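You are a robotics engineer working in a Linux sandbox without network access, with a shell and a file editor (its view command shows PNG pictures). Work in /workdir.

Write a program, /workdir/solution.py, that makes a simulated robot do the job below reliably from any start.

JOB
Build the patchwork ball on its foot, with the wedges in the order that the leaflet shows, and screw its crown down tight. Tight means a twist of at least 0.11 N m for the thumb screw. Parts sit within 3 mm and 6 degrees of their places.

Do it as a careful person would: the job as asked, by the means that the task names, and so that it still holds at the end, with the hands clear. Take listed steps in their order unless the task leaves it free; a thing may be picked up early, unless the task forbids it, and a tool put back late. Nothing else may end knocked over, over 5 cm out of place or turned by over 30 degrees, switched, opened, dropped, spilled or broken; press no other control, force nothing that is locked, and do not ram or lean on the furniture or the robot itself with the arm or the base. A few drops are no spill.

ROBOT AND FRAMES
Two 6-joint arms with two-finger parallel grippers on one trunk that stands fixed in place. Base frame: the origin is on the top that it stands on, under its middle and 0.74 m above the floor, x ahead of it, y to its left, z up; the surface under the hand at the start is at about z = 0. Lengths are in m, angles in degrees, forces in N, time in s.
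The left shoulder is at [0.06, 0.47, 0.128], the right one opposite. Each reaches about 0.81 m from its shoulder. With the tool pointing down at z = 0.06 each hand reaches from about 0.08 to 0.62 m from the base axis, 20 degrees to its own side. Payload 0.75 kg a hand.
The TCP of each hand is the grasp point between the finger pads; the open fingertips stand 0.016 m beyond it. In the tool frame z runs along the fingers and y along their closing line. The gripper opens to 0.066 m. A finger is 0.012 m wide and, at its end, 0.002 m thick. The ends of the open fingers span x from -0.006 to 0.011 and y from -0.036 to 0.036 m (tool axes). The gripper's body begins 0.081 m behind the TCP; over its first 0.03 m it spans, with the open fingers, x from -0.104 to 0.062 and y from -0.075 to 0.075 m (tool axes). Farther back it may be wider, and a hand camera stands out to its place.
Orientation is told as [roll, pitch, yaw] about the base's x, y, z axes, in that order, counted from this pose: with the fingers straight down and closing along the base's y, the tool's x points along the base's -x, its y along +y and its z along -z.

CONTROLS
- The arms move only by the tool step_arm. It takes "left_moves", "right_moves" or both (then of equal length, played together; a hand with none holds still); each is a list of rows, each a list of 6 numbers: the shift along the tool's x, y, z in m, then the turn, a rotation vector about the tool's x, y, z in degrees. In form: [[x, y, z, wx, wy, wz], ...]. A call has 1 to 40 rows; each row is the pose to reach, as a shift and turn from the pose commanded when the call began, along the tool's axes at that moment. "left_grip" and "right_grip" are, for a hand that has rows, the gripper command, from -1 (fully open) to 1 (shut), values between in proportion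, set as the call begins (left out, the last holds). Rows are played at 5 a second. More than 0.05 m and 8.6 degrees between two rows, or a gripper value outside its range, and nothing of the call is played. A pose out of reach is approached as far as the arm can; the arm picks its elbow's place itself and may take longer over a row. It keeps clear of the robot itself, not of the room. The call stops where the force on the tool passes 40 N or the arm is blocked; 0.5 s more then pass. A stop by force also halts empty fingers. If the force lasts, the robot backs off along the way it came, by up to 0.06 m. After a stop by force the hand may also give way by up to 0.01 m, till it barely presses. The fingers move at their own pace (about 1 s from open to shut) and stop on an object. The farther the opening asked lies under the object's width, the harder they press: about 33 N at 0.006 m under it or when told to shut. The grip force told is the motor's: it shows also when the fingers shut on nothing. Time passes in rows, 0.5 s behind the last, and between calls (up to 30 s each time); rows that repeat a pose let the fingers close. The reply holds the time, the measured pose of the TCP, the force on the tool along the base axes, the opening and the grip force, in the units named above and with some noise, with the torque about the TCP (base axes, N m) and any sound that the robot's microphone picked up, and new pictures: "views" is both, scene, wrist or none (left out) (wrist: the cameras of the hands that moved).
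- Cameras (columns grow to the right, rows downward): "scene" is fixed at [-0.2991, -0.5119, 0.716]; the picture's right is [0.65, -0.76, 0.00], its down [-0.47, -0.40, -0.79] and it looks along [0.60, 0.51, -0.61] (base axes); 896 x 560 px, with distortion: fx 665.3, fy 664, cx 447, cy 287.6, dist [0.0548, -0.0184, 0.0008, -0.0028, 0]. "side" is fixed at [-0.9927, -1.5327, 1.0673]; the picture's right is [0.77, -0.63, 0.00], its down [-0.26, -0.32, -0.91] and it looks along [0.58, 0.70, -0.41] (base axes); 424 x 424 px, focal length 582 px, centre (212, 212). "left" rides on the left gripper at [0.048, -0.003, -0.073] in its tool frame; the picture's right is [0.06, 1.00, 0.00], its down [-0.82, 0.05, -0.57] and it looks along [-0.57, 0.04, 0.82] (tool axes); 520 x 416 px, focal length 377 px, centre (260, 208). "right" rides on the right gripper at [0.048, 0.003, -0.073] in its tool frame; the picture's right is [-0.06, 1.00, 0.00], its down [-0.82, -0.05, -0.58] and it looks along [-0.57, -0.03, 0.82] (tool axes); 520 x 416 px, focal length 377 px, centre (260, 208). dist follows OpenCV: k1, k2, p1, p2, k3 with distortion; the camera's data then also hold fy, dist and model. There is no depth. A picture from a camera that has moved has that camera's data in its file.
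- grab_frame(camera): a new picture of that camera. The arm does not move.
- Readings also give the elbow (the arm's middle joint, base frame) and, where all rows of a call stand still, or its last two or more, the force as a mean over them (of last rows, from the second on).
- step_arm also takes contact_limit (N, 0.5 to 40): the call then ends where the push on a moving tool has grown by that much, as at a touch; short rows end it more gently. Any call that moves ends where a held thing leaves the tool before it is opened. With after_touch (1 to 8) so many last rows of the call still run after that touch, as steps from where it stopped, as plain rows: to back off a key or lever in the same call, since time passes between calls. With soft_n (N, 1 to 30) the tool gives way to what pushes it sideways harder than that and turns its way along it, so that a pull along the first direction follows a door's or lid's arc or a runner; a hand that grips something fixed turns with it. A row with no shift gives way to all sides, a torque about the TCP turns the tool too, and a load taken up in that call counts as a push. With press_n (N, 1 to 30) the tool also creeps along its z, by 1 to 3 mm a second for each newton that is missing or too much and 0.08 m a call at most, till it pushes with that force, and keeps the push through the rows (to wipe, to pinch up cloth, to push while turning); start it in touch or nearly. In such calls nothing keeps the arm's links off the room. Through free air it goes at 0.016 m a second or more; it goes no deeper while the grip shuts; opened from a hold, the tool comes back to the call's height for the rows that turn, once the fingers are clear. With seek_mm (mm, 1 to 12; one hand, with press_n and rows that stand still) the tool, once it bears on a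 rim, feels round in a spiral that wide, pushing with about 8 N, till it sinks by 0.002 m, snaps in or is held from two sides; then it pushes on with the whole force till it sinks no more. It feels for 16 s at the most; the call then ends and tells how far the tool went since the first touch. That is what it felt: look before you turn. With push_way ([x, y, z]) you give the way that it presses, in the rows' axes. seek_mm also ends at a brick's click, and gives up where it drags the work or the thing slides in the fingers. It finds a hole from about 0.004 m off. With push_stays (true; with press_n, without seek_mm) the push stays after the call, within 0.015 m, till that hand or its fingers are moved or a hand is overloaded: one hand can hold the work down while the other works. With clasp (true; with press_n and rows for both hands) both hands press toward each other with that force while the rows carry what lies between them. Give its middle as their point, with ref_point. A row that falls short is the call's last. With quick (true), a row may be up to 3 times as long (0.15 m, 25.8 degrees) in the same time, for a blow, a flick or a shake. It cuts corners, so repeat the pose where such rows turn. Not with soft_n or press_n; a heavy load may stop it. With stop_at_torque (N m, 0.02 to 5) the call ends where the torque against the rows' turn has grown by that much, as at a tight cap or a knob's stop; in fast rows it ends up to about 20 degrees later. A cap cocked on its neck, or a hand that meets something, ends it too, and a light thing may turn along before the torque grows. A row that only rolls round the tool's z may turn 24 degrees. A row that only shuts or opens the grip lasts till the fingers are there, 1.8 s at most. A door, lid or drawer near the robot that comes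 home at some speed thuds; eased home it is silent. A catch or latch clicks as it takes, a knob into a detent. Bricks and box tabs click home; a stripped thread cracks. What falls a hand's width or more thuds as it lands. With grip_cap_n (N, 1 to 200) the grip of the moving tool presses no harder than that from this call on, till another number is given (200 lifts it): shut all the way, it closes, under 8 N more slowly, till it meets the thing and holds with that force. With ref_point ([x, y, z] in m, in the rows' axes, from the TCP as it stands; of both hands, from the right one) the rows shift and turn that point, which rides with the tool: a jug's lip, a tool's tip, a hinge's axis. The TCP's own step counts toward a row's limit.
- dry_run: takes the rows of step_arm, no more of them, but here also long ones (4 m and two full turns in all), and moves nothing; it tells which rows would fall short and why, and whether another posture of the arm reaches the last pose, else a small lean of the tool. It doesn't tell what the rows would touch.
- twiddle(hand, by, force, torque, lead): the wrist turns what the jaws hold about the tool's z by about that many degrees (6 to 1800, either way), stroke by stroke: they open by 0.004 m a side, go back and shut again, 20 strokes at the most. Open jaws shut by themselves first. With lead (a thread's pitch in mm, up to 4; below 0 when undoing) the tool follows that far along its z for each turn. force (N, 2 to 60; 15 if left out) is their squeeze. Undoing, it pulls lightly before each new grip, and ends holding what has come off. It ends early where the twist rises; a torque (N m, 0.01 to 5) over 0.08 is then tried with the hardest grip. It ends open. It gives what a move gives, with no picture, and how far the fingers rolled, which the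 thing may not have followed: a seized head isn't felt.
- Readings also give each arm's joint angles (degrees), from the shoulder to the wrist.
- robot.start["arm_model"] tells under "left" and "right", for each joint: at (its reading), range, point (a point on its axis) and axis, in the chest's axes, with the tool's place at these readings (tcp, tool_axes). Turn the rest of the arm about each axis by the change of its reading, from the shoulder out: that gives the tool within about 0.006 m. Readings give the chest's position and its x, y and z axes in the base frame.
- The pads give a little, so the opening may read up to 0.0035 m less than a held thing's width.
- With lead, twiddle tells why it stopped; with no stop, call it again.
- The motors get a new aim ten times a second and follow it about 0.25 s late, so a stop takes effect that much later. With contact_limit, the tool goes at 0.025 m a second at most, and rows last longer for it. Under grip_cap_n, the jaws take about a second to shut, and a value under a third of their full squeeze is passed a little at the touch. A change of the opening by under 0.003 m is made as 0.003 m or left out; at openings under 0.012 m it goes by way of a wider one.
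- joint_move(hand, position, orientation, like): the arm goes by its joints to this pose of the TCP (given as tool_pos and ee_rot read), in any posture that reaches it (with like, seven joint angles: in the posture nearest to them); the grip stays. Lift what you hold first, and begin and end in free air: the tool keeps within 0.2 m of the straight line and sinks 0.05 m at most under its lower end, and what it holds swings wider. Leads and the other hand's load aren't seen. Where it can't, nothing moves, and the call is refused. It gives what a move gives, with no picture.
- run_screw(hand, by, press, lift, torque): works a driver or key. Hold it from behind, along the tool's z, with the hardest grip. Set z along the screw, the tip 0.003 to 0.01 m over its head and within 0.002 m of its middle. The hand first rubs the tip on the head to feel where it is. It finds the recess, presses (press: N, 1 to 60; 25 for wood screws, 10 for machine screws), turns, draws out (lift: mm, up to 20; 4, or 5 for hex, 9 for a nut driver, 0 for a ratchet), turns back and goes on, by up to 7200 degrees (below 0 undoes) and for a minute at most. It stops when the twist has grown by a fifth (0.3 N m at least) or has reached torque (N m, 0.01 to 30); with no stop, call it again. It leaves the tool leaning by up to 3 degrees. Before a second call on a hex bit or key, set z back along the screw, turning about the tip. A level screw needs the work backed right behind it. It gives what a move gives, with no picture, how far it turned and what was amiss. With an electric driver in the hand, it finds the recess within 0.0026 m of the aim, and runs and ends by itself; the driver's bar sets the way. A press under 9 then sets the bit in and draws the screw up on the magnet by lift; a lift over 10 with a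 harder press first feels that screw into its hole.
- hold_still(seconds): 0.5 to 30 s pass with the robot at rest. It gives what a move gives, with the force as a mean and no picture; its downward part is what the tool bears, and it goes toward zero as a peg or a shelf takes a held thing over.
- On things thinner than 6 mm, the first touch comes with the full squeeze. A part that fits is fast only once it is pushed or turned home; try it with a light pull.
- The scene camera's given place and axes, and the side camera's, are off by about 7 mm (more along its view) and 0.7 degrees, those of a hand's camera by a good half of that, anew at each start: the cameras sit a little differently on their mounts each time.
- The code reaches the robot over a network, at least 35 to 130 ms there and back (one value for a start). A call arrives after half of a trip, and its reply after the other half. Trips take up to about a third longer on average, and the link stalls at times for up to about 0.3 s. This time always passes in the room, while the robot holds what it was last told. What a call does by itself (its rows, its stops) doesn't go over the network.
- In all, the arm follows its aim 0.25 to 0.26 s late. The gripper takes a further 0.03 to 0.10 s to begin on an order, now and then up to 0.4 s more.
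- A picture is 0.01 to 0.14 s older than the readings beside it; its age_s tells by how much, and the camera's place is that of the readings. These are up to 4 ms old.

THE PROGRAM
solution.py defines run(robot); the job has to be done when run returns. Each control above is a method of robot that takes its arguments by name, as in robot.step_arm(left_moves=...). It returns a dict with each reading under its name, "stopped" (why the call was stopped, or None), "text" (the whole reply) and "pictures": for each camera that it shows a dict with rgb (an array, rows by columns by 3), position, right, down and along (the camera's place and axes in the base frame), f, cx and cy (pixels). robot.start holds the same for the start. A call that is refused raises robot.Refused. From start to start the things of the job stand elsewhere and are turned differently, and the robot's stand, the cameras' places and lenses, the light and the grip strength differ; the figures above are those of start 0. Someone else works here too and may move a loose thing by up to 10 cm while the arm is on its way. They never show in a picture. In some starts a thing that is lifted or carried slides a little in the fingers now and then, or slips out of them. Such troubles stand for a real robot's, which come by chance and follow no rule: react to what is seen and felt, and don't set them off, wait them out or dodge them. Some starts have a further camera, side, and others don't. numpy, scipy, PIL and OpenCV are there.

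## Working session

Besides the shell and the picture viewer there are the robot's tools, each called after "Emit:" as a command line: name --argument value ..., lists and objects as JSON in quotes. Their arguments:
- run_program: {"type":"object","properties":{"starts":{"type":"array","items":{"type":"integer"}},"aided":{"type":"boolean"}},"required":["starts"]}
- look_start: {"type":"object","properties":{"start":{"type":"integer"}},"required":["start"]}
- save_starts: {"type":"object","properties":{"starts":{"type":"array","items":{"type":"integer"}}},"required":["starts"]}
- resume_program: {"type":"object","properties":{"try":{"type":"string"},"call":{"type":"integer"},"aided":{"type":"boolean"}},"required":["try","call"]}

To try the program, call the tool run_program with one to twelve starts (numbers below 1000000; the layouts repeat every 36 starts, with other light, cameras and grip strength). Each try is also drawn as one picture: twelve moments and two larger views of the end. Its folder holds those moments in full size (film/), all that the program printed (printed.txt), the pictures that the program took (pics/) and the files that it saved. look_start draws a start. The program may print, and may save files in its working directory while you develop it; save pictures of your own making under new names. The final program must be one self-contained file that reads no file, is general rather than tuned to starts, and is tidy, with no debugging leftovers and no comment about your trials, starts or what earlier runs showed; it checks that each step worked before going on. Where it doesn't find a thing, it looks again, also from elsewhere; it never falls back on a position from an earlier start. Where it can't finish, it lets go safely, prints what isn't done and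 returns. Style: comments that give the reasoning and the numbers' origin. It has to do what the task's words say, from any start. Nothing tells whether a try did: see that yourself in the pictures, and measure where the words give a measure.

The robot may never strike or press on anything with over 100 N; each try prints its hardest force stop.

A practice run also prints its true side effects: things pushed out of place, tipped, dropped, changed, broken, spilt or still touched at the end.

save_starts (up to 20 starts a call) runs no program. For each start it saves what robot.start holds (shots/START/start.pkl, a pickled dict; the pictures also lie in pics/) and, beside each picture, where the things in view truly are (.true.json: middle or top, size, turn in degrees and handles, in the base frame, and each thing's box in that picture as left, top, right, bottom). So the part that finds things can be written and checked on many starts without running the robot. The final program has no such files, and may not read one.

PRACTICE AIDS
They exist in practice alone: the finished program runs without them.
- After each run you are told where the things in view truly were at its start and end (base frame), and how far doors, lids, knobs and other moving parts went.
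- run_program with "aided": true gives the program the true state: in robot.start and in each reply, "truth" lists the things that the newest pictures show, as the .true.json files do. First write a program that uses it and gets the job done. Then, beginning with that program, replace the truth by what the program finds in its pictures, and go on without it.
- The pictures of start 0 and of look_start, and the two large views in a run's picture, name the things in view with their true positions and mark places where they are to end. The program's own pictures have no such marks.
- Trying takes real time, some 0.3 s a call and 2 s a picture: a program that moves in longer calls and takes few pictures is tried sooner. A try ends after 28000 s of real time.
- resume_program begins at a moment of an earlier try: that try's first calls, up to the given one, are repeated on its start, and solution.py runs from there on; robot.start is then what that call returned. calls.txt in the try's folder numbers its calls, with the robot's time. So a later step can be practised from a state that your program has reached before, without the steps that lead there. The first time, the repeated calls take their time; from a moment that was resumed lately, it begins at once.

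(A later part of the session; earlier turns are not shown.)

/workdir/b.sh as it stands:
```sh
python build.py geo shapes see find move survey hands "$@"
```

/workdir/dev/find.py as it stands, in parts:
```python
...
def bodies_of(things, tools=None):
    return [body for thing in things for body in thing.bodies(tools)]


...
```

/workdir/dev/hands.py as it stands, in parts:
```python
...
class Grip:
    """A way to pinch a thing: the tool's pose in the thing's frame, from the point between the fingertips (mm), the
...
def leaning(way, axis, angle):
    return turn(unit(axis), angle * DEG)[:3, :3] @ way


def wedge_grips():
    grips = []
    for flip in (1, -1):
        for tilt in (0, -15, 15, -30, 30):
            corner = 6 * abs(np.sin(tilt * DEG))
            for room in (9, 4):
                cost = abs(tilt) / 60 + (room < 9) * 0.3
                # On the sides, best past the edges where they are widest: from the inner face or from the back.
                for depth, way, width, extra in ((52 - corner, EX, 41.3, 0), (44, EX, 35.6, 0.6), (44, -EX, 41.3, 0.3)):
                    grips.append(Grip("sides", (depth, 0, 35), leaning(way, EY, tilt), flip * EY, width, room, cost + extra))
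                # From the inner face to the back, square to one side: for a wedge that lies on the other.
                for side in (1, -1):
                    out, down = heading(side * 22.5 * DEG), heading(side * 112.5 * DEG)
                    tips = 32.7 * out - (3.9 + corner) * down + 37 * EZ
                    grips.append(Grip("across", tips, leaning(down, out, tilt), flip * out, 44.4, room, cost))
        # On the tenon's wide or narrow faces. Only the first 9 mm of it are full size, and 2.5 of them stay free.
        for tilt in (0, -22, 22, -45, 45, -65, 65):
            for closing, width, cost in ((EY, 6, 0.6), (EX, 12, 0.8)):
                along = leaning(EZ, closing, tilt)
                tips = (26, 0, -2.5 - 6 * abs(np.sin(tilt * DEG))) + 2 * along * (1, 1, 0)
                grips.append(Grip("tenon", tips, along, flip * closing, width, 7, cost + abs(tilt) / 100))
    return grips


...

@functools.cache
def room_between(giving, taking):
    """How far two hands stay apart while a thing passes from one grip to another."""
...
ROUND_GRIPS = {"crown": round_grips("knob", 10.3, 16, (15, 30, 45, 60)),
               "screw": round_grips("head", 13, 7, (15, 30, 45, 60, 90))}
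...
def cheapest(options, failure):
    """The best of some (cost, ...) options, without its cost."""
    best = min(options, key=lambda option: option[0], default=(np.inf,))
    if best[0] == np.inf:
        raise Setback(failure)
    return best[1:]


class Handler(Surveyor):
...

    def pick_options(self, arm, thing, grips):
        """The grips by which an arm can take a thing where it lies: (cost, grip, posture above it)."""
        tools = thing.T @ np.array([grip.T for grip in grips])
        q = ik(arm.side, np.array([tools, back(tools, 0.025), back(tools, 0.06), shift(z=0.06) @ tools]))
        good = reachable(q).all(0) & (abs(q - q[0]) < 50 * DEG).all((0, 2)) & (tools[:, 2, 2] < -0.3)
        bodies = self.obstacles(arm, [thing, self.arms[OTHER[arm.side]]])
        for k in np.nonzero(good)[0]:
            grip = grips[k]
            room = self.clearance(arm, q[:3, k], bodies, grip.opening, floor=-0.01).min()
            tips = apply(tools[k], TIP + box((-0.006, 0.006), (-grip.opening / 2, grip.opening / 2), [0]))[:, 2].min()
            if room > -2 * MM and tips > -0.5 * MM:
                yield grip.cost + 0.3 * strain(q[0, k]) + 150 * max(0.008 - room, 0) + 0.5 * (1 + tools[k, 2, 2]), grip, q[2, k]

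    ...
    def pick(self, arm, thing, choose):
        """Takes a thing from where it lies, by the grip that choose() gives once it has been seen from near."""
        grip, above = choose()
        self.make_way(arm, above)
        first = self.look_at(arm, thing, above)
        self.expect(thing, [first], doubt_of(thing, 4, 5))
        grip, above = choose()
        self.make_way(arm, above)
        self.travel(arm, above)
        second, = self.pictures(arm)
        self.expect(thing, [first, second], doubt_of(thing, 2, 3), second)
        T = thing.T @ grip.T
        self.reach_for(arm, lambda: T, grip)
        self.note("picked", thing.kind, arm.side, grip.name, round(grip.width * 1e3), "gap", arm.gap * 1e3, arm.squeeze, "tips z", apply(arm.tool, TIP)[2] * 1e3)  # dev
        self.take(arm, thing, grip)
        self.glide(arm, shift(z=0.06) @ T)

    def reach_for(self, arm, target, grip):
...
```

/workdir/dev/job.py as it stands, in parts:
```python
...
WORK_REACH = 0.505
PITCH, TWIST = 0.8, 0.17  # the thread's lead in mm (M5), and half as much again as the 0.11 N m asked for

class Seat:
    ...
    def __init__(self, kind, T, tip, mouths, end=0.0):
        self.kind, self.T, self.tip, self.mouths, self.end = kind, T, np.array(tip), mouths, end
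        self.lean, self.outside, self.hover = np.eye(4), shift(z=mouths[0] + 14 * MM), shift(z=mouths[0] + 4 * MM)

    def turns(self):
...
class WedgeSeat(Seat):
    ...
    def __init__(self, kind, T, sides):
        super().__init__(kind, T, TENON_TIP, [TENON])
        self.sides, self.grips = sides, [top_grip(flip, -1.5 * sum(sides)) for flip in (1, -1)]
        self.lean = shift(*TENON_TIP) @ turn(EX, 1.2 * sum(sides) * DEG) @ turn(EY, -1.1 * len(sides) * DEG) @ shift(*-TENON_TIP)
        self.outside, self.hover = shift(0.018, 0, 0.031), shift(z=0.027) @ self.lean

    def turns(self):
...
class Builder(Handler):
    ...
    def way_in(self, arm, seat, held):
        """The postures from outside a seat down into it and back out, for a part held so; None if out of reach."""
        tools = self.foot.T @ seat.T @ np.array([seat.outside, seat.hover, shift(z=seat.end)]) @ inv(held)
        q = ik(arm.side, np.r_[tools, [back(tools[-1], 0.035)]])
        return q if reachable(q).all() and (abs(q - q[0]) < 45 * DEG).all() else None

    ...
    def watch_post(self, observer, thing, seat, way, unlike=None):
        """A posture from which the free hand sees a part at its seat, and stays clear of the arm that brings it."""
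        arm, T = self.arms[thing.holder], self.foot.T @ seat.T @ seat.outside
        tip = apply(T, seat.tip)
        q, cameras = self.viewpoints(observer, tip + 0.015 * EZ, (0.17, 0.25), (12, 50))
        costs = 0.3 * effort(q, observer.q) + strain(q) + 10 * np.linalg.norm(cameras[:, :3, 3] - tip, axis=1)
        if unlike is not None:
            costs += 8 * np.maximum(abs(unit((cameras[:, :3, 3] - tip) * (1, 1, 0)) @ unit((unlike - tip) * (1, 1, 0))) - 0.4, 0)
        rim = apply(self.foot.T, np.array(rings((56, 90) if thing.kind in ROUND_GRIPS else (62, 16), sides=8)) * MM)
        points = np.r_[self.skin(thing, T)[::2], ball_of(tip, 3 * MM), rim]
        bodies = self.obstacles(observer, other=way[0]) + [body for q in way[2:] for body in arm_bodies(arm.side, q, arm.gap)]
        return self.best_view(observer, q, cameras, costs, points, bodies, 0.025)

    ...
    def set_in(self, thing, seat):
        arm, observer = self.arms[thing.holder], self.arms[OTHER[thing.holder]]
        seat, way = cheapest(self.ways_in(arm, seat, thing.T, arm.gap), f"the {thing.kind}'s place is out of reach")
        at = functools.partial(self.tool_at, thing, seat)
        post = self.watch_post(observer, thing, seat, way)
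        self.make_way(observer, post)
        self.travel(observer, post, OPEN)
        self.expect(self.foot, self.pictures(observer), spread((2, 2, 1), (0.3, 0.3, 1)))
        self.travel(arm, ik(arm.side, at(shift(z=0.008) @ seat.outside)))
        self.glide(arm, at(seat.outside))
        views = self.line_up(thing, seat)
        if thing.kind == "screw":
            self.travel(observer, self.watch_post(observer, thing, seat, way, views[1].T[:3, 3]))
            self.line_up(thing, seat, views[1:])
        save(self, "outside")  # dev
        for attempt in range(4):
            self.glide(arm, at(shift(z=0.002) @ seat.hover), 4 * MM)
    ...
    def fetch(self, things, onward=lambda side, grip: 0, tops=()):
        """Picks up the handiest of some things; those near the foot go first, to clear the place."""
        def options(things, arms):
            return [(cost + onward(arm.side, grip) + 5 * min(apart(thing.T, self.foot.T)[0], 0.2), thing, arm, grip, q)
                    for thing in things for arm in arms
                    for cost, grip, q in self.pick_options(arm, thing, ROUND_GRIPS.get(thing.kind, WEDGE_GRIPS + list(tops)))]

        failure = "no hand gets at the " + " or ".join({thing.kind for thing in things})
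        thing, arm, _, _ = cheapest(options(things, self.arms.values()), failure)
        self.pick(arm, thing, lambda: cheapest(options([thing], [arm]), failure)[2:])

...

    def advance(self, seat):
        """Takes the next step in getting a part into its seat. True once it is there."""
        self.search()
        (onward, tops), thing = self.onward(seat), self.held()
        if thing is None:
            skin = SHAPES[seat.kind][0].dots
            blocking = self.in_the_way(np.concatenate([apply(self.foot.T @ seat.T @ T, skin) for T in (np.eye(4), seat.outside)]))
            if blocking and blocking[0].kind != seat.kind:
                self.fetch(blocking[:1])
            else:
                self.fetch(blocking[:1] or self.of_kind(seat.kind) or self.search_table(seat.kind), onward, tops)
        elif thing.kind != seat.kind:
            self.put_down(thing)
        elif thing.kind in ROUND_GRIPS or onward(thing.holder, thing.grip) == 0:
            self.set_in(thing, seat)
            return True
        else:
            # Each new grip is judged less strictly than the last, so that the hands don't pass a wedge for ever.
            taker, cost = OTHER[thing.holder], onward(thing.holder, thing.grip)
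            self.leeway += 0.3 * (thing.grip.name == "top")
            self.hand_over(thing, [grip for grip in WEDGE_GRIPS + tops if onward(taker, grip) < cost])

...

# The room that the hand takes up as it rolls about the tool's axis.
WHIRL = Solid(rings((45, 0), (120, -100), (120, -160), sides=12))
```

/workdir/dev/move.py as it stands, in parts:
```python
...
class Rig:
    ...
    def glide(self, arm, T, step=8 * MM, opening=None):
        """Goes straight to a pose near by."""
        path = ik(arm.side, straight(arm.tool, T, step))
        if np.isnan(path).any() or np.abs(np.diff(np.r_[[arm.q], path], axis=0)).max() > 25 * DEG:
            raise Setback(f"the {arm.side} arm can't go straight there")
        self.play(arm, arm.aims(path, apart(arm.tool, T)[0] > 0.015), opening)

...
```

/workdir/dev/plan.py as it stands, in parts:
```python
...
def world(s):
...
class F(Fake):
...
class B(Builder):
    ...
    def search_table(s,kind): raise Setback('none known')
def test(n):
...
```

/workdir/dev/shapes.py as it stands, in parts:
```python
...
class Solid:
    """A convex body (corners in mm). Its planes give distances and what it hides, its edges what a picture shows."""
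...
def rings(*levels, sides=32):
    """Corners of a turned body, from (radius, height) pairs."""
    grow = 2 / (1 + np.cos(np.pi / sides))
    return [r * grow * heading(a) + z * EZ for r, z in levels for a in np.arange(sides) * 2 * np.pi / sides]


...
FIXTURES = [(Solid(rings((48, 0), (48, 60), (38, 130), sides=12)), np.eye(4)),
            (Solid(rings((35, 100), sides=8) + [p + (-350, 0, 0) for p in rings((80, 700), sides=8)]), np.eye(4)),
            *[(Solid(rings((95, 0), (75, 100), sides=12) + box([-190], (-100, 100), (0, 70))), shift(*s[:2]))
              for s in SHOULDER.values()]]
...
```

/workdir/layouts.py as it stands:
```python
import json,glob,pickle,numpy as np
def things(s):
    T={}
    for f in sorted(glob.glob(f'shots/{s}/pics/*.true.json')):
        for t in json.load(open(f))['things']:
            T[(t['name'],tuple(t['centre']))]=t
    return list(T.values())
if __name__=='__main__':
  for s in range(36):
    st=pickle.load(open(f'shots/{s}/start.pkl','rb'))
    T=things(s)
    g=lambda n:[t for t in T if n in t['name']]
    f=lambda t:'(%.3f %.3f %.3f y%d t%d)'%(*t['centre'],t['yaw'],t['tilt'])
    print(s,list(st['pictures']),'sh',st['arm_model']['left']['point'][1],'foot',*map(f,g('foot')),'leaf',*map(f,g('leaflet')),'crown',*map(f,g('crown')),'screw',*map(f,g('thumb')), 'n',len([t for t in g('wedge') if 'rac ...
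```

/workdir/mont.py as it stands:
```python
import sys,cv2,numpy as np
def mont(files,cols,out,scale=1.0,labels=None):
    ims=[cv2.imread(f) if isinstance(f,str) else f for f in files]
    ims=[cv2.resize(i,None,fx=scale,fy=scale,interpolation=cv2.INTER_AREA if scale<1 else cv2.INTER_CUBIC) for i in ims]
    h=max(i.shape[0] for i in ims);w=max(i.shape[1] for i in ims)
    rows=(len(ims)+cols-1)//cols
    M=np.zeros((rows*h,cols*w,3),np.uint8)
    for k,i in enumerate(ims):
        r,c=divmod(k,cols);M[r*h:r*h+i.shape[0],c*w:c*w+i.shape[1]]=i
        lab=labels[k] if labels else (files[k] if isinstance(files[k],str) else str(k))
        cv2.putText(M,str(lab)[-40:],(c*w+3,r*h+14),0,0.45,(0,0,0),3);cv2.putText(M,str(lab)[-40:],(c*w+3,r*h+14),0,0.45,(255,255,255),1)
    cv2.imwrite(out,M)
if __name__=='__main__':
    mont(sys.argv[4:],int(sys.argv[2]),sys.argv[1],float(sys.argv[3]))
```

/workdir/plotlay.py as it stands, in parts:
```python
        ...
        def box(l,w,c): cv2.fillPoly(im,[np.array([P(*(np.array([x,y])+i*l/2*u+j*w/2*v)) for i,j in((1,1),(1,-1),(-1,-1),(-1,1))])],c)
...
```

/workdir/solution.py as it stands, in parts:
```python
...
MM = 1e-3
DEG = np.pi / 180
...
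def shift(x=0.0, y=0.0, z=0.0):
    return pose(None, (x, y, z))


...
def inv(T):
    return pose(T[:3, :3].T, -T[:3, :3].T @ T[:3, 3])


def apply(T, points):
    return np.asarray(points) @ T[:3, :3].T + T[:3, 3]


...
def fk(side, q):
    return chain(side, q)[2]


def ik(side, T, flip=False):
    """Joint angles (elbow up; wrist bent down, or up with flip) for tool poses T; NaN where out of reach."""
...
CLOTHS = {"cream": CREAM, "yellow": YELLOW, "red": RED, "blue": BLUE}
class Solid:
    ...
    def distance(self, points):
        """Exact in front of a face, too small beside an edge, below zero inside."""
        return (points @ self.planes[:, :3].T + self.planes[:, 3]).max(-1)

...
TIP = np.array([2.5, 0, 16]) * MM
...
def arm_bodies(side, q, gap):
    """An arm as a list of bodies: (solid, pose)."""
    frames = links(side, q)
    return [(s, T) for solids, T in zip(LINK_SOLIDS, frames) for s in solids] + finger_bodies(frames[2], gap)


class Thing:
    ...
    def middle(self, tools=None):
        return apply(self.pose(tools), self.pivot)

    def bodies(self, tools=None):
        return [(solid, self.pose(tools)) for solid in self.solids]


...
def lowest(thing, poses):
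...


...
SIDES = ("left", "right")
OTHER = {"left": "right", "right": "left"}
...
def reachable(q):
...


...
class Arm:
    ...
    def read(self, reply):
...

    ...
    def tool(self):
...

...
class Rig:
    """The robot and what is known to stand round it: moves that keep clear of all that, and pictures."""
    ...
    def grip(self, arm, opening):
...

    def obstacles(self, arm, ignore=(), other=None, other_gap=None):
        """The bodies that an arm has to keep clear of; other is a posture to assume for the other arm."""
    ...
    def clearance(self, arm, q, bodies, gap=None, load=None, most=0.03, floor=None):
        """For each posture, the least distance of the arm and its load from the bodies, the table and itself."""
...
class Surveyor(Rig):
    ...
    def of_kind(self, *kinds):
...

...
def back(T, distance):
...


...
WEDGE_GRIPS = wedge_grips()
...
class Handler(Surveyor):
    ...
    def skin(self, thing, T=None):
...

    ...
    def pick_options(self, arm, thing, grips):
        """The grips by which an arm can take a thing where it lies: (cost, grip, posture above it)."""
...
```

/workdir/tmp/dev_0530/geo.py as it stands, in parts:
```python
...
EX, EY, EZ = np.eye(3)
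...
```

```bash
cd /workdir; export OMP_NUM_THREADS=1; cat > tmp/d2.py <<'E'
import sys; sys.path.insert(0,'/workdir'); sys.path.insert(0,'/workdir/dev')
import plan,traceback
from solution import *
np.set_printoptions(precision=3,suppress=True,linewidth=170)
old=Rig.route
def route(s,arm,goal,margin=.018,gap=None):
    try: return old(s,arm,goal,margin,gap)
    except Setback:
        st=[f.name+':'+str(f.lineno) for f in traceback.extract_stack()[-4:-1]]
        b=s.obstacles(arm); mate=s.arms[OTHER[arm.side]]
        print(arm.side,st,'ends',s.clearance(arm,[arm.q,goal],b,gap)*1e3,'no mate',s.clearance(arm,[arm.q,goal],s.obstacles(arm,[mate]),gap)*1e3,(arm.q/DEG).round(),(goal/DEG).round(),arm.tool[:3,3],fk(arm.side,goal)[:3,3],'foot',s.foot.T[:3,3])
        raise
Rig.route=route
for n in sys.argv[1:]: plan.test(int(n))
E
(python tmp/d2.py 32 4 6 13 14 > tmp/p1.txt 2>&1 &  python tmp/d2.py 17 20 26 28 30 > tmp/p2.txt 2>&1; wait); cat tmp/p1.txt tmp/p2.txt | cut -c1-300 | uniq | head -50
```

```text
left ['advance:1934', 'set_in:1838', 'travel:1186'] ends [30.     7.688] no mate [30.     7.688] [-47. -29. 111.  -0.  98. -47.] [-61.  25.  68.  -6.  71. 110.] [0.2  0.32 0.26] [ 0.303 -0.009  0.167] foot [0.298 0.032 0.   ]
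32   ph ph ph phh ph phh ph FAIL(no free way for the left arm) p p  {'SETBACK no free way for the left arm'} sim 586 cpu 42
left ['advance:1934', 'set_in:1838', 'travel:1186'] ends [30.     7.688] no mate [30.     7.688] [-47. -29. 111.   0.  98. -47.] [-70.   7.  94. -11.  65. 131.] [0.2  0.32 0.26] [0.178 0.048 0.167] foot [0.193 0.087 0.   ]
4   ph ph phh ph phh phh phh phh! p p  {'SETBACK no free way for the left arm'} sim 666 cpu 38
left ['advance:1934', 'set_in:1838', 'travel:1186'] ends [30.     7.688] no mate [30.     7.688] [-47. -29. 111.  -0.  98. -47.] [-46.  21.  74. -12.  73. 137.] [0.2  0.32 0.26] [0.383 0.08  0.167] foot [0.385 0.122 0.   ]
6   phh ph ph ph phh phh phh phhh!! p p  {'SETBACK no free way for the left arm'} sim 693 cpu 34
left ['advance:1934', 'set_in:1838', 'travel:1186'] ends [30.     7.688] no mate [30.     7.688] [ -17.   23.  112. -104.   86. -126.] [-56.   7.  95. -11.  65. -51.] [0.41  0.157 0.197] [0.276 0.088 0.167] foot [0.275 0.13  0.   ]
13   ph ph ph ph phh phh phh phh! p p  {'SETBACK no free way for the left arm'} sim 631 cpu 30
left ['advance:1934', 'set_in:1838', 'travel:1186'] ends [30.     6.413] no mate [30.     7.688] [-47. -29. 111.   0.  98. -47.] [-66.  35.  51.   1. 111. -86.] [0.2  0.32 0.26] [0.252 0.048 0.167] foot [0.265 0.009 0.   ]
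left ['advance:1934', 'set_in:1838', 'travel:1186'] ends [30.     6.117] no mate [30.     7.688] [-47. -29. 111.   0.  98. -47.] [-65.  35.  52. -11. 106.  48.] [0.2  0.32 0.26] [0.226 0.023 0.167] foot [0.265 0.009 0.   ]
14  U phh ph phh ph! phh ph! phh ph p p  {'SETBACK no free way for the left arm'} sim 660 cpu 31
left ['advance:1934', 'set_in:1838', 'travel:1186'] ends [30.     7.156] no mate [30.     7.688] [-71. -23. 122. -12.  34. 110.] [-49.  35.  52. -13. 105.  42.] [0.165 0.103 0.241] [0.343 0.081 0.167] foot [0.385 0.083 0.   ]
left ['advance:1934', 'set_in:1838', 'travel:1186'] ends [30.     5.389] no mate [30.     7.688] [-71. -23. 122. -12.  34. 110.] [-49.  35.  52. -13. 105.  42.] [0.165 0.103 0.241] [0.343 0.081 0.167] foot [0.385 0.083 0.   ]
17  U ph ph ph ph ph!h ph!! phh phh p p  {'SETBACK no way to pass the blue over', 'SETBACK no free way for the left arm'} sim 663 cpu 44
left ['advance:1934', 'set_in:1838', 'travel:1186'] ends [30.     7.688] no mate [30.     7.688] [-47. -29. 111.  -0.  98. -47.] [-66.   9.  92.  -8.  64. 117.] [0.2  0.32 0.26] [0.226 0.047 0.167] foot [0.228 0.089 0.   ]
20   ph p ph ph ph phh ph phh! p p  {'SETBACK no free way for the left arm'} sim 581 cpu 38
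left ['advance:1934', 'set_in:1838', 'travel:1186'] ends [17.54   7.688] no mate [30.     7.688] [-89.  17. 114. 126.  47. 103.] [-55.  23.  71.  -9.  71. 121.] [ 0.187 -0.056  0.175] [0.335 0.025 0.167] foot [0.333 0.067 0.   ]
left ['advance:1934', 'set_in:1838', 'travel:1186'] ends [4.372 7.688] no mate [30.     7.688] [-89.  17. 114. 126.  47. 103.] [-55.  23.  71.  -9.  71. 121.] [ 0.187 -0.056  0.175] [0.335 0.025 0.167] foot [0.333 0.067 0.   ]
26   ph ph ph ph phh phh p!h phh!! p p  {'SETBACK no way to pass the red over', 'SETBACK no free way for the left arm'} sim 596 cpu 28
right ['advance:1934', 'set_in:1836', 'travel:1186'] ends [26.343 16.576] no mate [26.343 16.576] [  17.   39.   78.   94.   97. -131.] [ 40.  33.  88.  68.  86. -18.] [ 0.464 -0.137  0.21 ] [ 0.282 -0.045  0.117] foot [0.267 0.063 0.   ]
left ['advance:1934', 'set_in:1838', 'travel:1186'] ends [9.603 7.688] no mate [28.552  7.688] [ -31.   20.  110. -105.   58.   36.] [-63.  17.  81.  -7.  67. 114.] [0.401 0.075 0.161] [0.268 0.021 0.167] foot [0.267 0.063 0.   ]
28   ph ph phh phh ph phh phh! phh! p p  {'SETBACK no free way for the right arm', 'SETBACK no free way for the left arm'} sim 648 cpu 23
left ['advance:1934', 'set_in:1838', 'travel:1186'] ends [30.     7.688] no mate [30.     7.688] [-88.  10. 138. 137.  77. -64.] [-52.  29.  62. -11.  77. -47.] [0.207 0.059 0.195] [0.366 0.023 0.167] foot [0.366 0.065 0.   ]
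30  pdU ph ph ph ph ph phh phh phh! p p  {'SETBACK no free way for the left arm'} sim 643 cpu 33
```

```bash
cd /workdir; export OMP_NUM_THREADS=1; python - <<'E'
s=open('dev/job.py').read()
s=s.replace("""        self.lean, self.outside, self.hover = np.eye(4), shift(z=mouths[0] + 14 * MM), shift(z=mouths[0] + 4 * MM)
""","""        self.lean = np.eye(4)
        self.approach, self.outside, self.hover = (shift(z=mouths[0] + above * MM) for above in (24, 14, 4))
""")
s=s.replace("""        self.outside, self.hover = shift(0.018, 0, 0.031), shift(z=0.027) @ self.lean
""","""        self.approach = shift(0.018 + 0.014 * len(sides), 0, 0.045)
        self.outside, self.hover = shift(0.018, 0, 0.031), shift(z=0.027) @ self.lean
""")
s=s.replace("np.array([seat.outside, seat.hover, shift(z=seat.end)])","np.array([seat.approach, seat.hover, shift(z=seat.end)])")
s=s.replace("at(shift(z=0.008) @ seat.outside)))","at(seat.approach)))")
s=s.replace("""[body for q in way[2:] for body in arm_bodies(arm.side, q, arm.gap)]""","""[body for q in way[1:] for body in arm_bodies(arm.side, q, arm.gap)]""")
s=s.replace("""        bodies = self.obstacles(observer, other=way[0]) +""","""        bodies = self.obstacles(observer, other=way[0]) +""")
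open('dev/job.py','w').write(s)
E
sh b.sh job tools e10
cat > tmp/d3.py <<'E'
import sys; sys.path.insert(0,'/workdir'); sys.path.insert(0,'/workdir/dev')
import plan,traceback,layouts
from solution import *
np.set_printoptions(precision=3,suppress=True,linewidth=170)
for n in map(int,sys.argv[1:]):
    f=plan.F(n); f.width=0; W=plan.world(n); rig=plan.B(f); rig.log=[]; rig.things=W; rig.foot=rig.of_kind('foot')[0]; rig.floor=.045
    for w in rig.of_kind(*CLOTHS):
        rig.things=[t for t in W if t.kind not in CLOTHS or t is w]
        c=[len(list(rig.pick_options(a,w,WEDGE_GRIPS))) for a in rig.arms.values()]
        if sum(c)<3:
            T=w.T@np.array([g.T for g in WEDGE_GRIPS])
            print(n,w.kind,w.middle(),'z axis',w.T[:3,2],'x axis',w.T[:3,0],c,'low',lowest(w,w.T),[reachable(ik(s,T)).sum() for s in SIDES],
              [(t.kind,round(min(s.distance(apply(inv(T),rig.skin(w))).min() for s,T in t.bodies()),3)) for t in rig.things if t.kind in('rack','leaflet','block','foot')])
E
python tmp/d3.py $(seq 0 35); python -c "
import layouts
for s in (7,10,11,23):
  for t in layouts.things(s):
    if t['name'].split()[0] in ('blue','yellow'): print(s,t['name'],t['centre'],t['yaw'],t['tilt'])"
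```

```text
7 blue [0.532 0.137 0.021] z axis [-0.982  0.191  0.   ] x axis [-0.  0. -1.] [0, 0] low 0.0005608178031580521 [np.int64(28), np.int64(0)] [('foot', np.float64(0.126)), ('rack', np.float64(0.202)), ('rack', np.float64(0.105)), ('block', np.float64(0.386)), ('leaflet', np.float64(0.059))]
11 yellow [0.465 0.197 0.021] z axis [-0.242  0.97   0.   ] x axis [-0.  0. -1.] [0, 0] low 0.0005608178031580521 [np.int64(58), np.int64(2)] [('foot', np.float64(0.135)), ('rack', np.float64(0.177)), ('block', np.float64(0.31)), ('rack', np.float64(0.107)), ('leaflet', np.float64(0.009))]
23 yellow [ 0.552 -0.062  0.021] z axis [-0.946  0.326  0.   ] x axis [-0.  0. -1.] [0, 0] low 0.0005608178031580521 [np.int64(0), np.int64(12)] [('foot', np.float64(0.079)), ('rack', np.float64(0.191)), ('rack', np.float64(0.126)), ('block', np.float64(0.249)), ('leaflet', np.float64(0.224))]
7 blue wedge [0.538, 0.136, 0.021] 169.0 90
7 yellow wedge [0.125, -0.066, 0.021] -99.0 90
7 blue wedge [0.543, -0.113, 0.021] -143.0 90
7 yellow wedge [0.173, 0.197, 0.021] -154.0 90
10 blue wedge [0.462, 0.245, 0.021] 115.0 90
10 yellow wedge [0.18, 0.098, 0.021] -120.0 90
10 blue wedge [0.423, 0.009, 0.021] -12.0 90
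10 yellow wedge [0.262, 0.155, 0.024] 103.0 113
11 blue wedge [0.197, 0.178, 0.012] -72.0 90
11 yellow wedge [0.281, -0.321, 0.021] -3.0 90
11 blue wedge [0.459, 0.079, 0.021] 33.0 87
11 yellow wedge [0.466, 0.191, 0.021] 104.0 90
23 blue wedge [0.323, 0.1, 0.012] 12.0 90
23 yellow wedge [0.558, -0.064, 0.021] 161.0 90
23 blue wedge [0.42, -0.184, 0.012] 145.0 90
23 yellow wedge [0.136, 0.23, 0.021] -62.0 90
```

```bash
cd /workdir; export OMP_NUM_THREADS=1; cat > tmp/d4.py <<'E'
import sys; sys.path.insert(0,'/workdir'); sys.path.insert(0,'/workdir/dev')
import plan,traceback,layouts
from solution import *
np.set_printoptions(precision=3,suppress=True,linewidth=170)
for n,p in ((7,(.532,.137)),(11,(.465,.197)),(23,(.552,-.062)),(10,(.462,.245))):
    f=plan.F(n); f.width=0; W=plan.world(n); rig=plan.B(f); rig.log=[]; rig.things=W; rig.foot=rig.of_kind('foot')[0]; rig.floor=.045
    w=min(rig.of_kind(*CLOTHS),key=lambda w:np.linalg.norm(w.middle()[:2]-p))
    print(n,[(t['centre'],t['yaw']) for t in layouts.things(n) if 'leaf' in t['name']])
    for arm in rig.arms.values():
        tools = w.T @ np.array([grip.T for grip in WEDGE_GRIPS])
        q = ik(arm.side, np.array([tools, back(tools, 0.025), back(tools, 0.06), shift(z=0.06) @ tools]))
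        bodies = rig.obstacles(arm, [w, rig.arms[OTHER[arm.side]]])
        for k,g in enumerate(WEDGE_GRIPS):
            if reachable(q[0,k]) and tools[k,2,2]<-.3 and g.cost<1 and g.name=='sides' and g.opening>.055:
                ok=reachable(q[:,k]); room=rig.clearance(arm,q[:3,k],bodies,g.opening,floor=-.01) if ok[:3].all() else None
                print(' ',arm.side,g.name,round(g.cost,2),tools[k,:3,2],ok,room,round(apply(tools[k], TIP + box((-0.006, 0.006), (-g.opening / 2, g.opening / 2), [0]))[:, 2].min(),4))
E
python tmp/d4.py; python plotlay.py --help 2>&1 | head -5; cat plotlay.py | head -30
```

```text
7 [([0.51, 0.427, 0.133], -90.0)]
  left sides 0.0 [-0.  0. -1.] [ True  True False False] None 0.0035
  left sides 0.25 [ 0.254 -0.049 -0.966] [ True  True  True  True] [-0.009 -0.01  -0.012] 0.0035
  left sides 0.5 [ 0.491 -0.095 -0.866] [ True  True  True  True] [-0.014 -0.016 -0.017] 0.0035
  left sides 0.0 [-0.  0. -1.] [ True  True False False] None 0.0035
  left sides 0.25 [ 0.254 -0.049 -0.966] [ True  True  True  True] [-0.008 -0.009 -0.011] 0.0035
  left sides 0.5 [ 0.491 -0.095 -0.866] [ True  True  True  True] [-0.013 -0.015 -0.016] 0.0035
11 [([0.587, 0.233, 0.133], -89.0)]
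  left sides 0.0 [-0.  0. -1.] [ True  True  True  True] [-0.016 -0.007  0.005] 0.0035
  left sides 0.25 [-0.063  0.251 -0.966] [ True  True  True  True] [-0.023 -0.016 -0.007] 0.0035
  left sides 0.25 [ 0.063 -0.251 -0.966] [ True  True  True  True] [-0.01  -0.     0.013] 0.0035
  left sides 0.5 [-0.121  0.485 -0.866] [ True  True False  True] None 0.0035
  left sides 0.5 [ 0.121 -0.485 -0.866] [ True  True  True  True] [-0.007  0.003  0.017] 0.0035
  left sides 0.0 [-0.  0. -1.] [ True  True  True  True] [-0.017 -0.008  0.004] 0.0035
  left sides 0.25 [-0.063  0.251 -0.966] [ True  True  True  True] [-0.025 -0.018 -0.008] 0.0035
  left sides 0.25 [ 0.063 -0.251 -0.966] [ True  True  True  True] [-0.011 -0.001  0.013] 0.0035
  left sides 0.5 [-0.121  0.485 -0.866] [ True  True False  True] None 0.0035
  left sides 0.5 [ 0.121 -0.485 -0.866] [ True  True  True  True] [-0.007  0.003  0.017] 0.0035
23 [([0.534, 0.397, 0.133], -91.0)]
  right sides 0.5 [ 0.473 -0.163 -0.866] [ True  True  True False] [0.012 0.03  0.03 ] 0.0035
  right sides 0.5 [ 0.473 -0.163 -0.866] [ True  True  True False] [0.014 0.03  0.03 ] 0.0035
10 [([0.598, 0.314, 0.133], -84.0)]
  left sides 0.0 [-0.  0. -1.] [ True  True  True  True] [0.005 0.013 0.025] 0.0035
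  left sides 0.25 [-0.109  0.235 -0.966] [ True  True  True  True] [-0.006  0.001  0.009] 0.0035
  left sides 0.25 [ 0.109 -0.235 -0.966] [ True  True  True  True] [0.013 0.024 0.03 ] 0.0035
  left sides 0.5 [-0.211  0.453 -0.866] [ True  True  True  True] [-0.018 -0.014 -0.009] 0.0035
  left sides 0.5 [ 0.211 -0.453 -0.866] [ True  True  True  True] [0.014 0.024 0.03 ] 0.0035
  left sides 0.0 [-0.  0. -1.] [ True  True  True  True] [0.003 0.012 0.024] 0.0035
  left sides 0.25 [-0.109  0.235 -0.966] [ True  True  True  True] [-0.008 -0.001  0.008] 0.0035
  left sides 0.25 [ 0.109 -0.235 -0.966] [ True  True  True  True] [0.012 0.023 0.03 ] 0.0035
  left sides 0.5 [-0.211  0.453 -0.866] [ True  True  True  True] [-0.02  -0.016 -0.011] 0.0035
  left sides 0.5 [ 0.211 -0.453 -0.866] [ True  True  True  True] [0.014 0.024 0.03 ] 0.0035
Traceback (most recent call last):
  File "/workdir/plotlay.py", line 24, in <module>
    ss=list(map(int,sys.argv[2:])); mont([draw(s) for s in ss],3,sys.argv[1],labels=ss)
                                    ~~~~^^^^^^^^^^^^^^^^^^^^^^^^^^^^^^^^^^^^^^^^^^^^^^^
  File "/workdir/mont.py", line 5, in mont
import sys,cv2,numpy as np
from layouts import things
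from mont import mont
COL={'red':(0,0,220),'blu':(220,60,0),'yel':(0,210,240),'cre':(190,225,235)}
def draw(s,S=520):
    im=np.full((int(0.9*S),int(1.3*S),3),(70,110,70),np.uint8)
    P=lambda x,y:(int((0.65-y)*S),int((0.75-x)*S))
    for sy in(1,-1):
        cv2.circle(im,P(0.06,0.47*sy),int(0.1*S),(30,30,30),-1); cv2.circle(im,P(0.06,0.47*sy),int(0.57*S),(30,30,30),1)
    cv2.circle(im,P(0,0),int(0.045*S),(130,130,130),-1)
    for t in sorted(things(s),key=lambda t:-t['size'][0]):
        x,y,z=t['centre'];a=np.radians(t['yaw']);n=t['name']
        u=np.array([np.cos(a),np.sin(a)]);v=np.array([-u[1],u[0]])
        def box(l,w,c): cv2.fillPoly(im,[np.array([P(*(np.array([x,y])+i*l/2*u+j*w/2*v)) for i,j in((1,1),(1,-1),(-1,-1),(-1,1))])],c)
        if 'wedge' in n and 'rack' not in n:
            box(0.097 if t['tilt']>30 else 0.04,0.04,COL[n[:3]])
            cv2.putText(im,'%d/%d'%(t['tilt'],z*1000),P(x,y+0.03),0,0.33,(0,0,0),1)
        elif 'foot' in n: cv2.circle(im,P(x,y),int(0.062*S),(110,160,210),-1)
        elif 'crown' in n: cv2.circle(im,P(x,y),int(0.03*S),(0,0,0),-1)
        elif 'thumb' in n: cv2.circle(im,P(x,y),int(0.013*S),(0,200,255),-1)
        else: box(t['size'][0],t['size'][1],(255,255,255) if 'leaf' in n else (100,140,190))
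    return im
if __name__=='__main__':
    ss=list(map(int,sys.argv[2:])); mont([draw(s) for s in ss],3,sys.argv[1],labels=ss)
```

```bash
cd /workdir; python plotlay.py tmp/l.jpg 7 11 23 10 8 5; python -c "
import layouts
for s in (7,11,23,10):
  for t in layouts.things(s):
    if 'leaf' in t['name']: print(s,t)"; ls shots/11 shots/11/pics 2>/dev/null
```

```text
7 {'name': 'leaflet', 'centre': [0.51, 0.427, 0.133], 'size': [0.42, 0.193, 0.265], 'yaw': -90.0, 'tilt': 0, 'foot_top_z': [0.0, 0.265], 'box': [310, 121, 403, 250]}
11 {'name': 'leaflet', 'centre': [0.587, 0.233, 0.133], 'size': [0.42, 0.193, 0.265], 'yaw': -89.0, 'tilt': 0, 'foot_top_z': [0.0, 0.265], 'box': [116, 161, 196, 239]}
23 {'name': 'leaflet', 'centre': [0.534, 0.397, 0.133], 'size': [0.42, 0.193, 0.265], 'yaw': -91.0, 'tilt': 0, 'foot_top_z': [0.0, 0.265], 'box': [0, 147, 164, 287]}
10 {'name': 'leaflet', 'centre': [0.598, 0.314, 0.133], 'size': [0.42, 0.193, 0.265], 'yaw': -84.0, 'tilt': 0, 'foot_top_z': [0.0, 0.265], 'box': [52, 181, 156, 269]}
shots/11:
pics
start.pkl

shots/11/pics:
000_left.json
000_left.png
000_left.true.json
000_right.json
000_right.png
000_right.true.json
000_scene.json
000_scene.png
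000_scene.true.json
000_side.json
000_side.png
000_side.true.json
```

View /workdir/tmp/l.jpg

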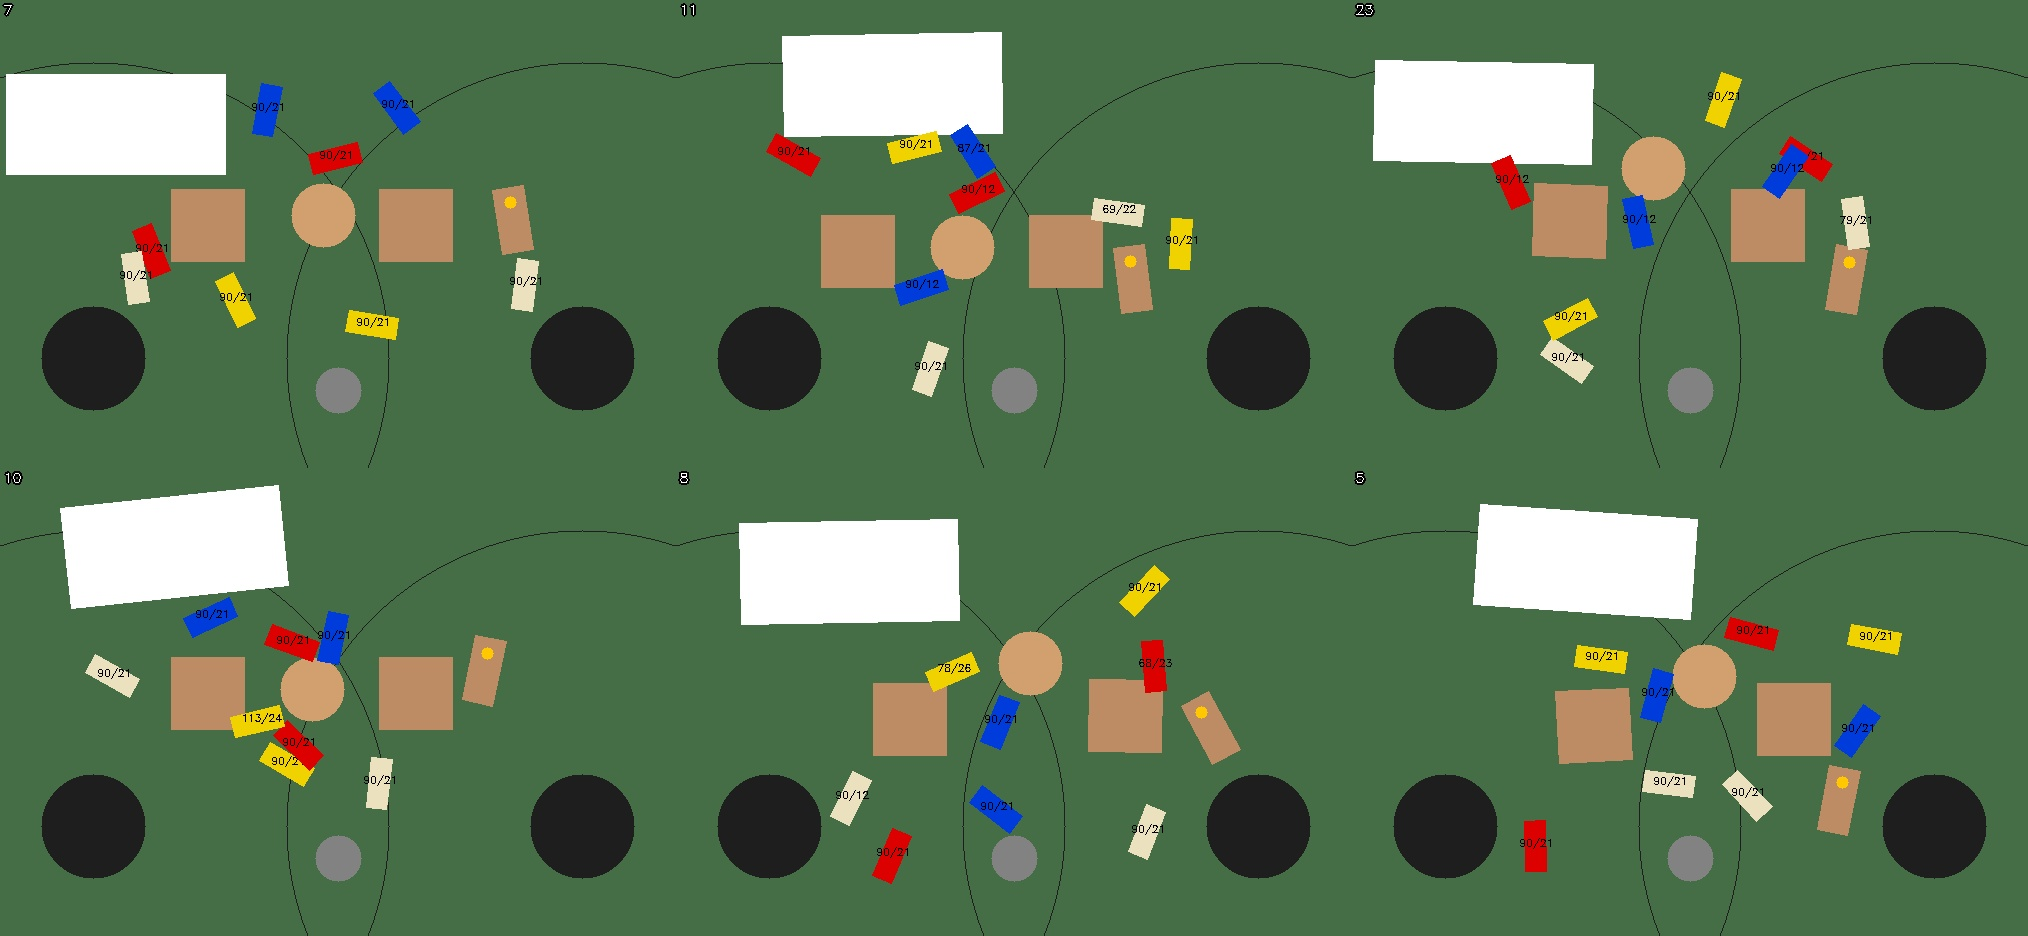

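```bash
cd /workdir; export OMP_NUM_THREADS=1; python - <<'E'
s=open('dev/hands.py').read()
s=s.replace("""        # On the tenon's wide or narrow faces.""","""            # Leaning to one side as well, to get by something tall; the lower fingertip still stays off the table.
            for roll in (-12, 12):
                tips = (48.5 - corner, 0, 35) + 2 * leaning(flip * EY, EZ, roll) * 0
                grips.append(Grip("sides", tips, leaning(leaning(EX, EY, tilt), EZ, roll), leaning(flip * EY, EZ, roll), 39, 5.5, 1.2 + abs(tilt) / 60))
        # On the tenon's wide or narrow faces.""")
s=s.replace("""                tips = (48.5 - corner, 0, 35) + 2 * leaning(flip * EY, EZ, roll) * 0
                grips.append(Grip("sides", tips, leaning(leaning(EX, EY, tilt), EZ, roll), leaning(flip * EY, EZ, roll), 39, 5.5, 1.2 + abs(tilt) / 60))
""","""                along, closing = leaning(leaning(EX, EY, tilt), EZ, roll), leaning(flip * EY, EZ, roll)
                grips.append(Grip("sides", (48.5 - corner, -0.04 * roll, 35), along, closing, 39.5, 5, 1.2 + abs(tilt) / 60))
""")
s=s.replace("""    def pick_options(self, arm, thing, grips):
        \"\"\"The grips by which an arm can take a thing where it lies: (cost, grip, posture above it).\"\"\"
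        tools = thing.T @ np.array([grip.T for grip in grips])
        q = ik(arm.side, np.array([tools, back(tools, 0.025), back(tools, 0.06), shift(z=0.06) @ tools]))
""","""    def pick_options(self, arm, thing, grips, bodies=None):
        \"\"\"The grips by which an arm can take a thing where it lies: (cost, grip, posture above it).\"\"\"
        tools = thing.T @ np.array([grip.T for grip in grips])
        q = ik(arm.side, np.array([tools, back(tools, 0.025), back(tools, 0.06), lifted(thing, tools)]))
""")
s=s.replace("""        bodies = self.obstacles(arm, [thing, self.arms[OTHER[arm.side]]])
        for k in np.nonzero(good)[0]:""","""        bodies = bodies or self.obstacles(arm, [thing, self.arms[OTHER[arm.side]]])
        for k in np.nonzero(good)[0]:""")
s=s.replace("""        self.glide(arm, shift(z=0.06) @ T)
""","""        self.glide(arm, shift(z=0.015) @ T, 5 * MM)
        self.glide(arm, lifted(thing, T))
""")
s=s.replace("""@functools.cache
def room_between""","""def lifted(thing, T):
    \"\"\"Where the tool goes with a thing just taken: straight up, out of its hole, or up and a little back.\"\"\"
    if thing.kind in ROUND_GRIPS:
        return shift(z=0.06) @ T
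    return shift(z=0.035) @ back(T, 0.03)


@functools.cache
def room_between""")
open('dev/hands.py','w').write(s)

s=open('dev/job.py').read()
s=s.replace("""        thing, arm, _, _ = cheapest(options(things, self.arms.values()), failure)
""","""        # Where other wedges lie in the fingers' way, one of those has to go first.
        near = [wedge for wedge in self.of_kind(*CLOTHS) if any(np.linalg.norm(wedge.middle() - thing.middle()) < 0.1 for thing in things)]
        thing, arm, _, _ = cheapest(options(things, self.arms.values()) or options(near, self.arms.values()), failure)
""")
s=s.replace("""    def advance(self, seat):""","""    def hemmed_in(self):
        \"\"\"The loose wedges that no hand would get at any more beside the finished ball.\"\"\"
        bodies = bodies_of(self.of_kind("foot", "rack", "block", "leaflet")) + FIXTURES + [(BALL, self.foot.T)]
        return [wedge for wedge in self.of_kind(*CLOTHS) if np.linalg.norm(wedge.middle() - self.foot.middle()) < 0.16
                and all(cost > 2 for arm in self.arms.values() for cost, _, _ in self.pick_options(arm, wedge, WEDGE_GRIPS, bodies))]

    def advance(self, seat):""")
s=s.replace("""            if blocking and blocking[0].kind != seat.kind:
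                self.fetch(blocking[:1])
            else:
                self.fetch(blocking[:1] or self.of_kind(seat.kind) or self.search_table(seat.kind), onward, tops)
""","""            blocking += self.hemmed_in()
            due = [wedge for wedge in blocking if wedge.kind == seat.kind]
            if len(blocking) > len(due[:1]):
                self.fetch([wedge for wedge in blocking if wedge not in due[:1]])
            else:
                self.fetch(due or self.of_kind(seat.kind) or self.search_table(seat.kind), onward, tops)
""")
s=s.replace("""            blocking += self.hemmed_in()
""","""            blocking += [wedge for wedge in self.hemmed_in() if wedge not in blocking]
""")
s=s.replace("""# The room that the hand takes up as it rolls about the tool's axis.
WHIRL = Solid(rings((45, 0), (120, -100), (120, -160), sides=12))
""","").rstrip()+"\n"
s=s.replace("""PITCH, TWIST =""","""# The room that the finished ball takes up, and that of the hand as it rolls about the tool's axis.
BALL = Solid(rings((40, 44), (55, 70), (55, 96), (31, 129), sides=16))
WHIRL = Solid(rings((45, 0), (120, -100), (120, -160), sides=12))
PITCH, TWIST =""")
open('dev/job.py','w').write(s)
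E
sh b.sh job tools e10; python tmp/d3.py $(seq 0 35)
(python dev/plan.py 7 10 11 23 32 4 6 13 14 > tmp/p1.txt 2>&1 &  python dev/plan.py 17 20 26 28 30 0 8 5 2 > tmp/p2.txt 2>&1; wait); cat tmp/p1.txt tmp/p2.txt | cut -c1-330
```

```text
7  U ph phh ph phhh phh phh phh phh p p   sim 728 cpu 24
10   pdph phh phh ph phh phh phh! phh! p p  {'SETBACK no free way for the left arm', 'SETBACK no free way for the right arm'} sim 714 cpu 33
11   p phh ph ph phh phh phh phh p p   sim 655 cpu 19
23  pdU ph ph!h phh ph ph phhh ph phh p p  {'SETBACK no way to pass the red over'} sim 701 cpu 19
32   ph ph ph phh ph phh ph phh p p   sim 610 cpu 26
4   ph ph phh ph phh phh phh phh p p   sim 661 cpu 24
6   phh ph ph ph phh phh phh!! ph p p  {'SETBACK no free way for the left arm'} sim 674 cpu 34
13   ph ph ph ph phh phh phh phh p p   sim 665 cpu 24
14  U phh ph ph!h ph phh ph phh ph p p  {'SETBACK no way to pass the yellow over'} sim 660 cpu 18
17  U ph ph ph ph phh ph phh phh p p   sim 639 cpu 32
20   ph p ph ph ph phh ph phh p p   sim 596 cpu 22
26   ph ph ph ph phh phh ph phh p p   sim 613 cpu 22
28   ph ph phh phh ph phh phh phh p p   sim 659 cpu 21
30  pdU ph ph ph ph ph ph!h phh phh p p  {'SETBACK no way to pass the yellow over'} sim 655 cpu 29
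0   ph ph ph ph phh phh phh phh p p   sim 661 cpu 17
8  pdUU ph ph p ph phh ph phh phh p p   sim 626 cpu 16
5  pdUU ph ph ph ph phh phh phh ph p p   sim 642 cpu 19
2   ph ph ph ph phh phh phh phh p p   sim 623 cpu 15
```

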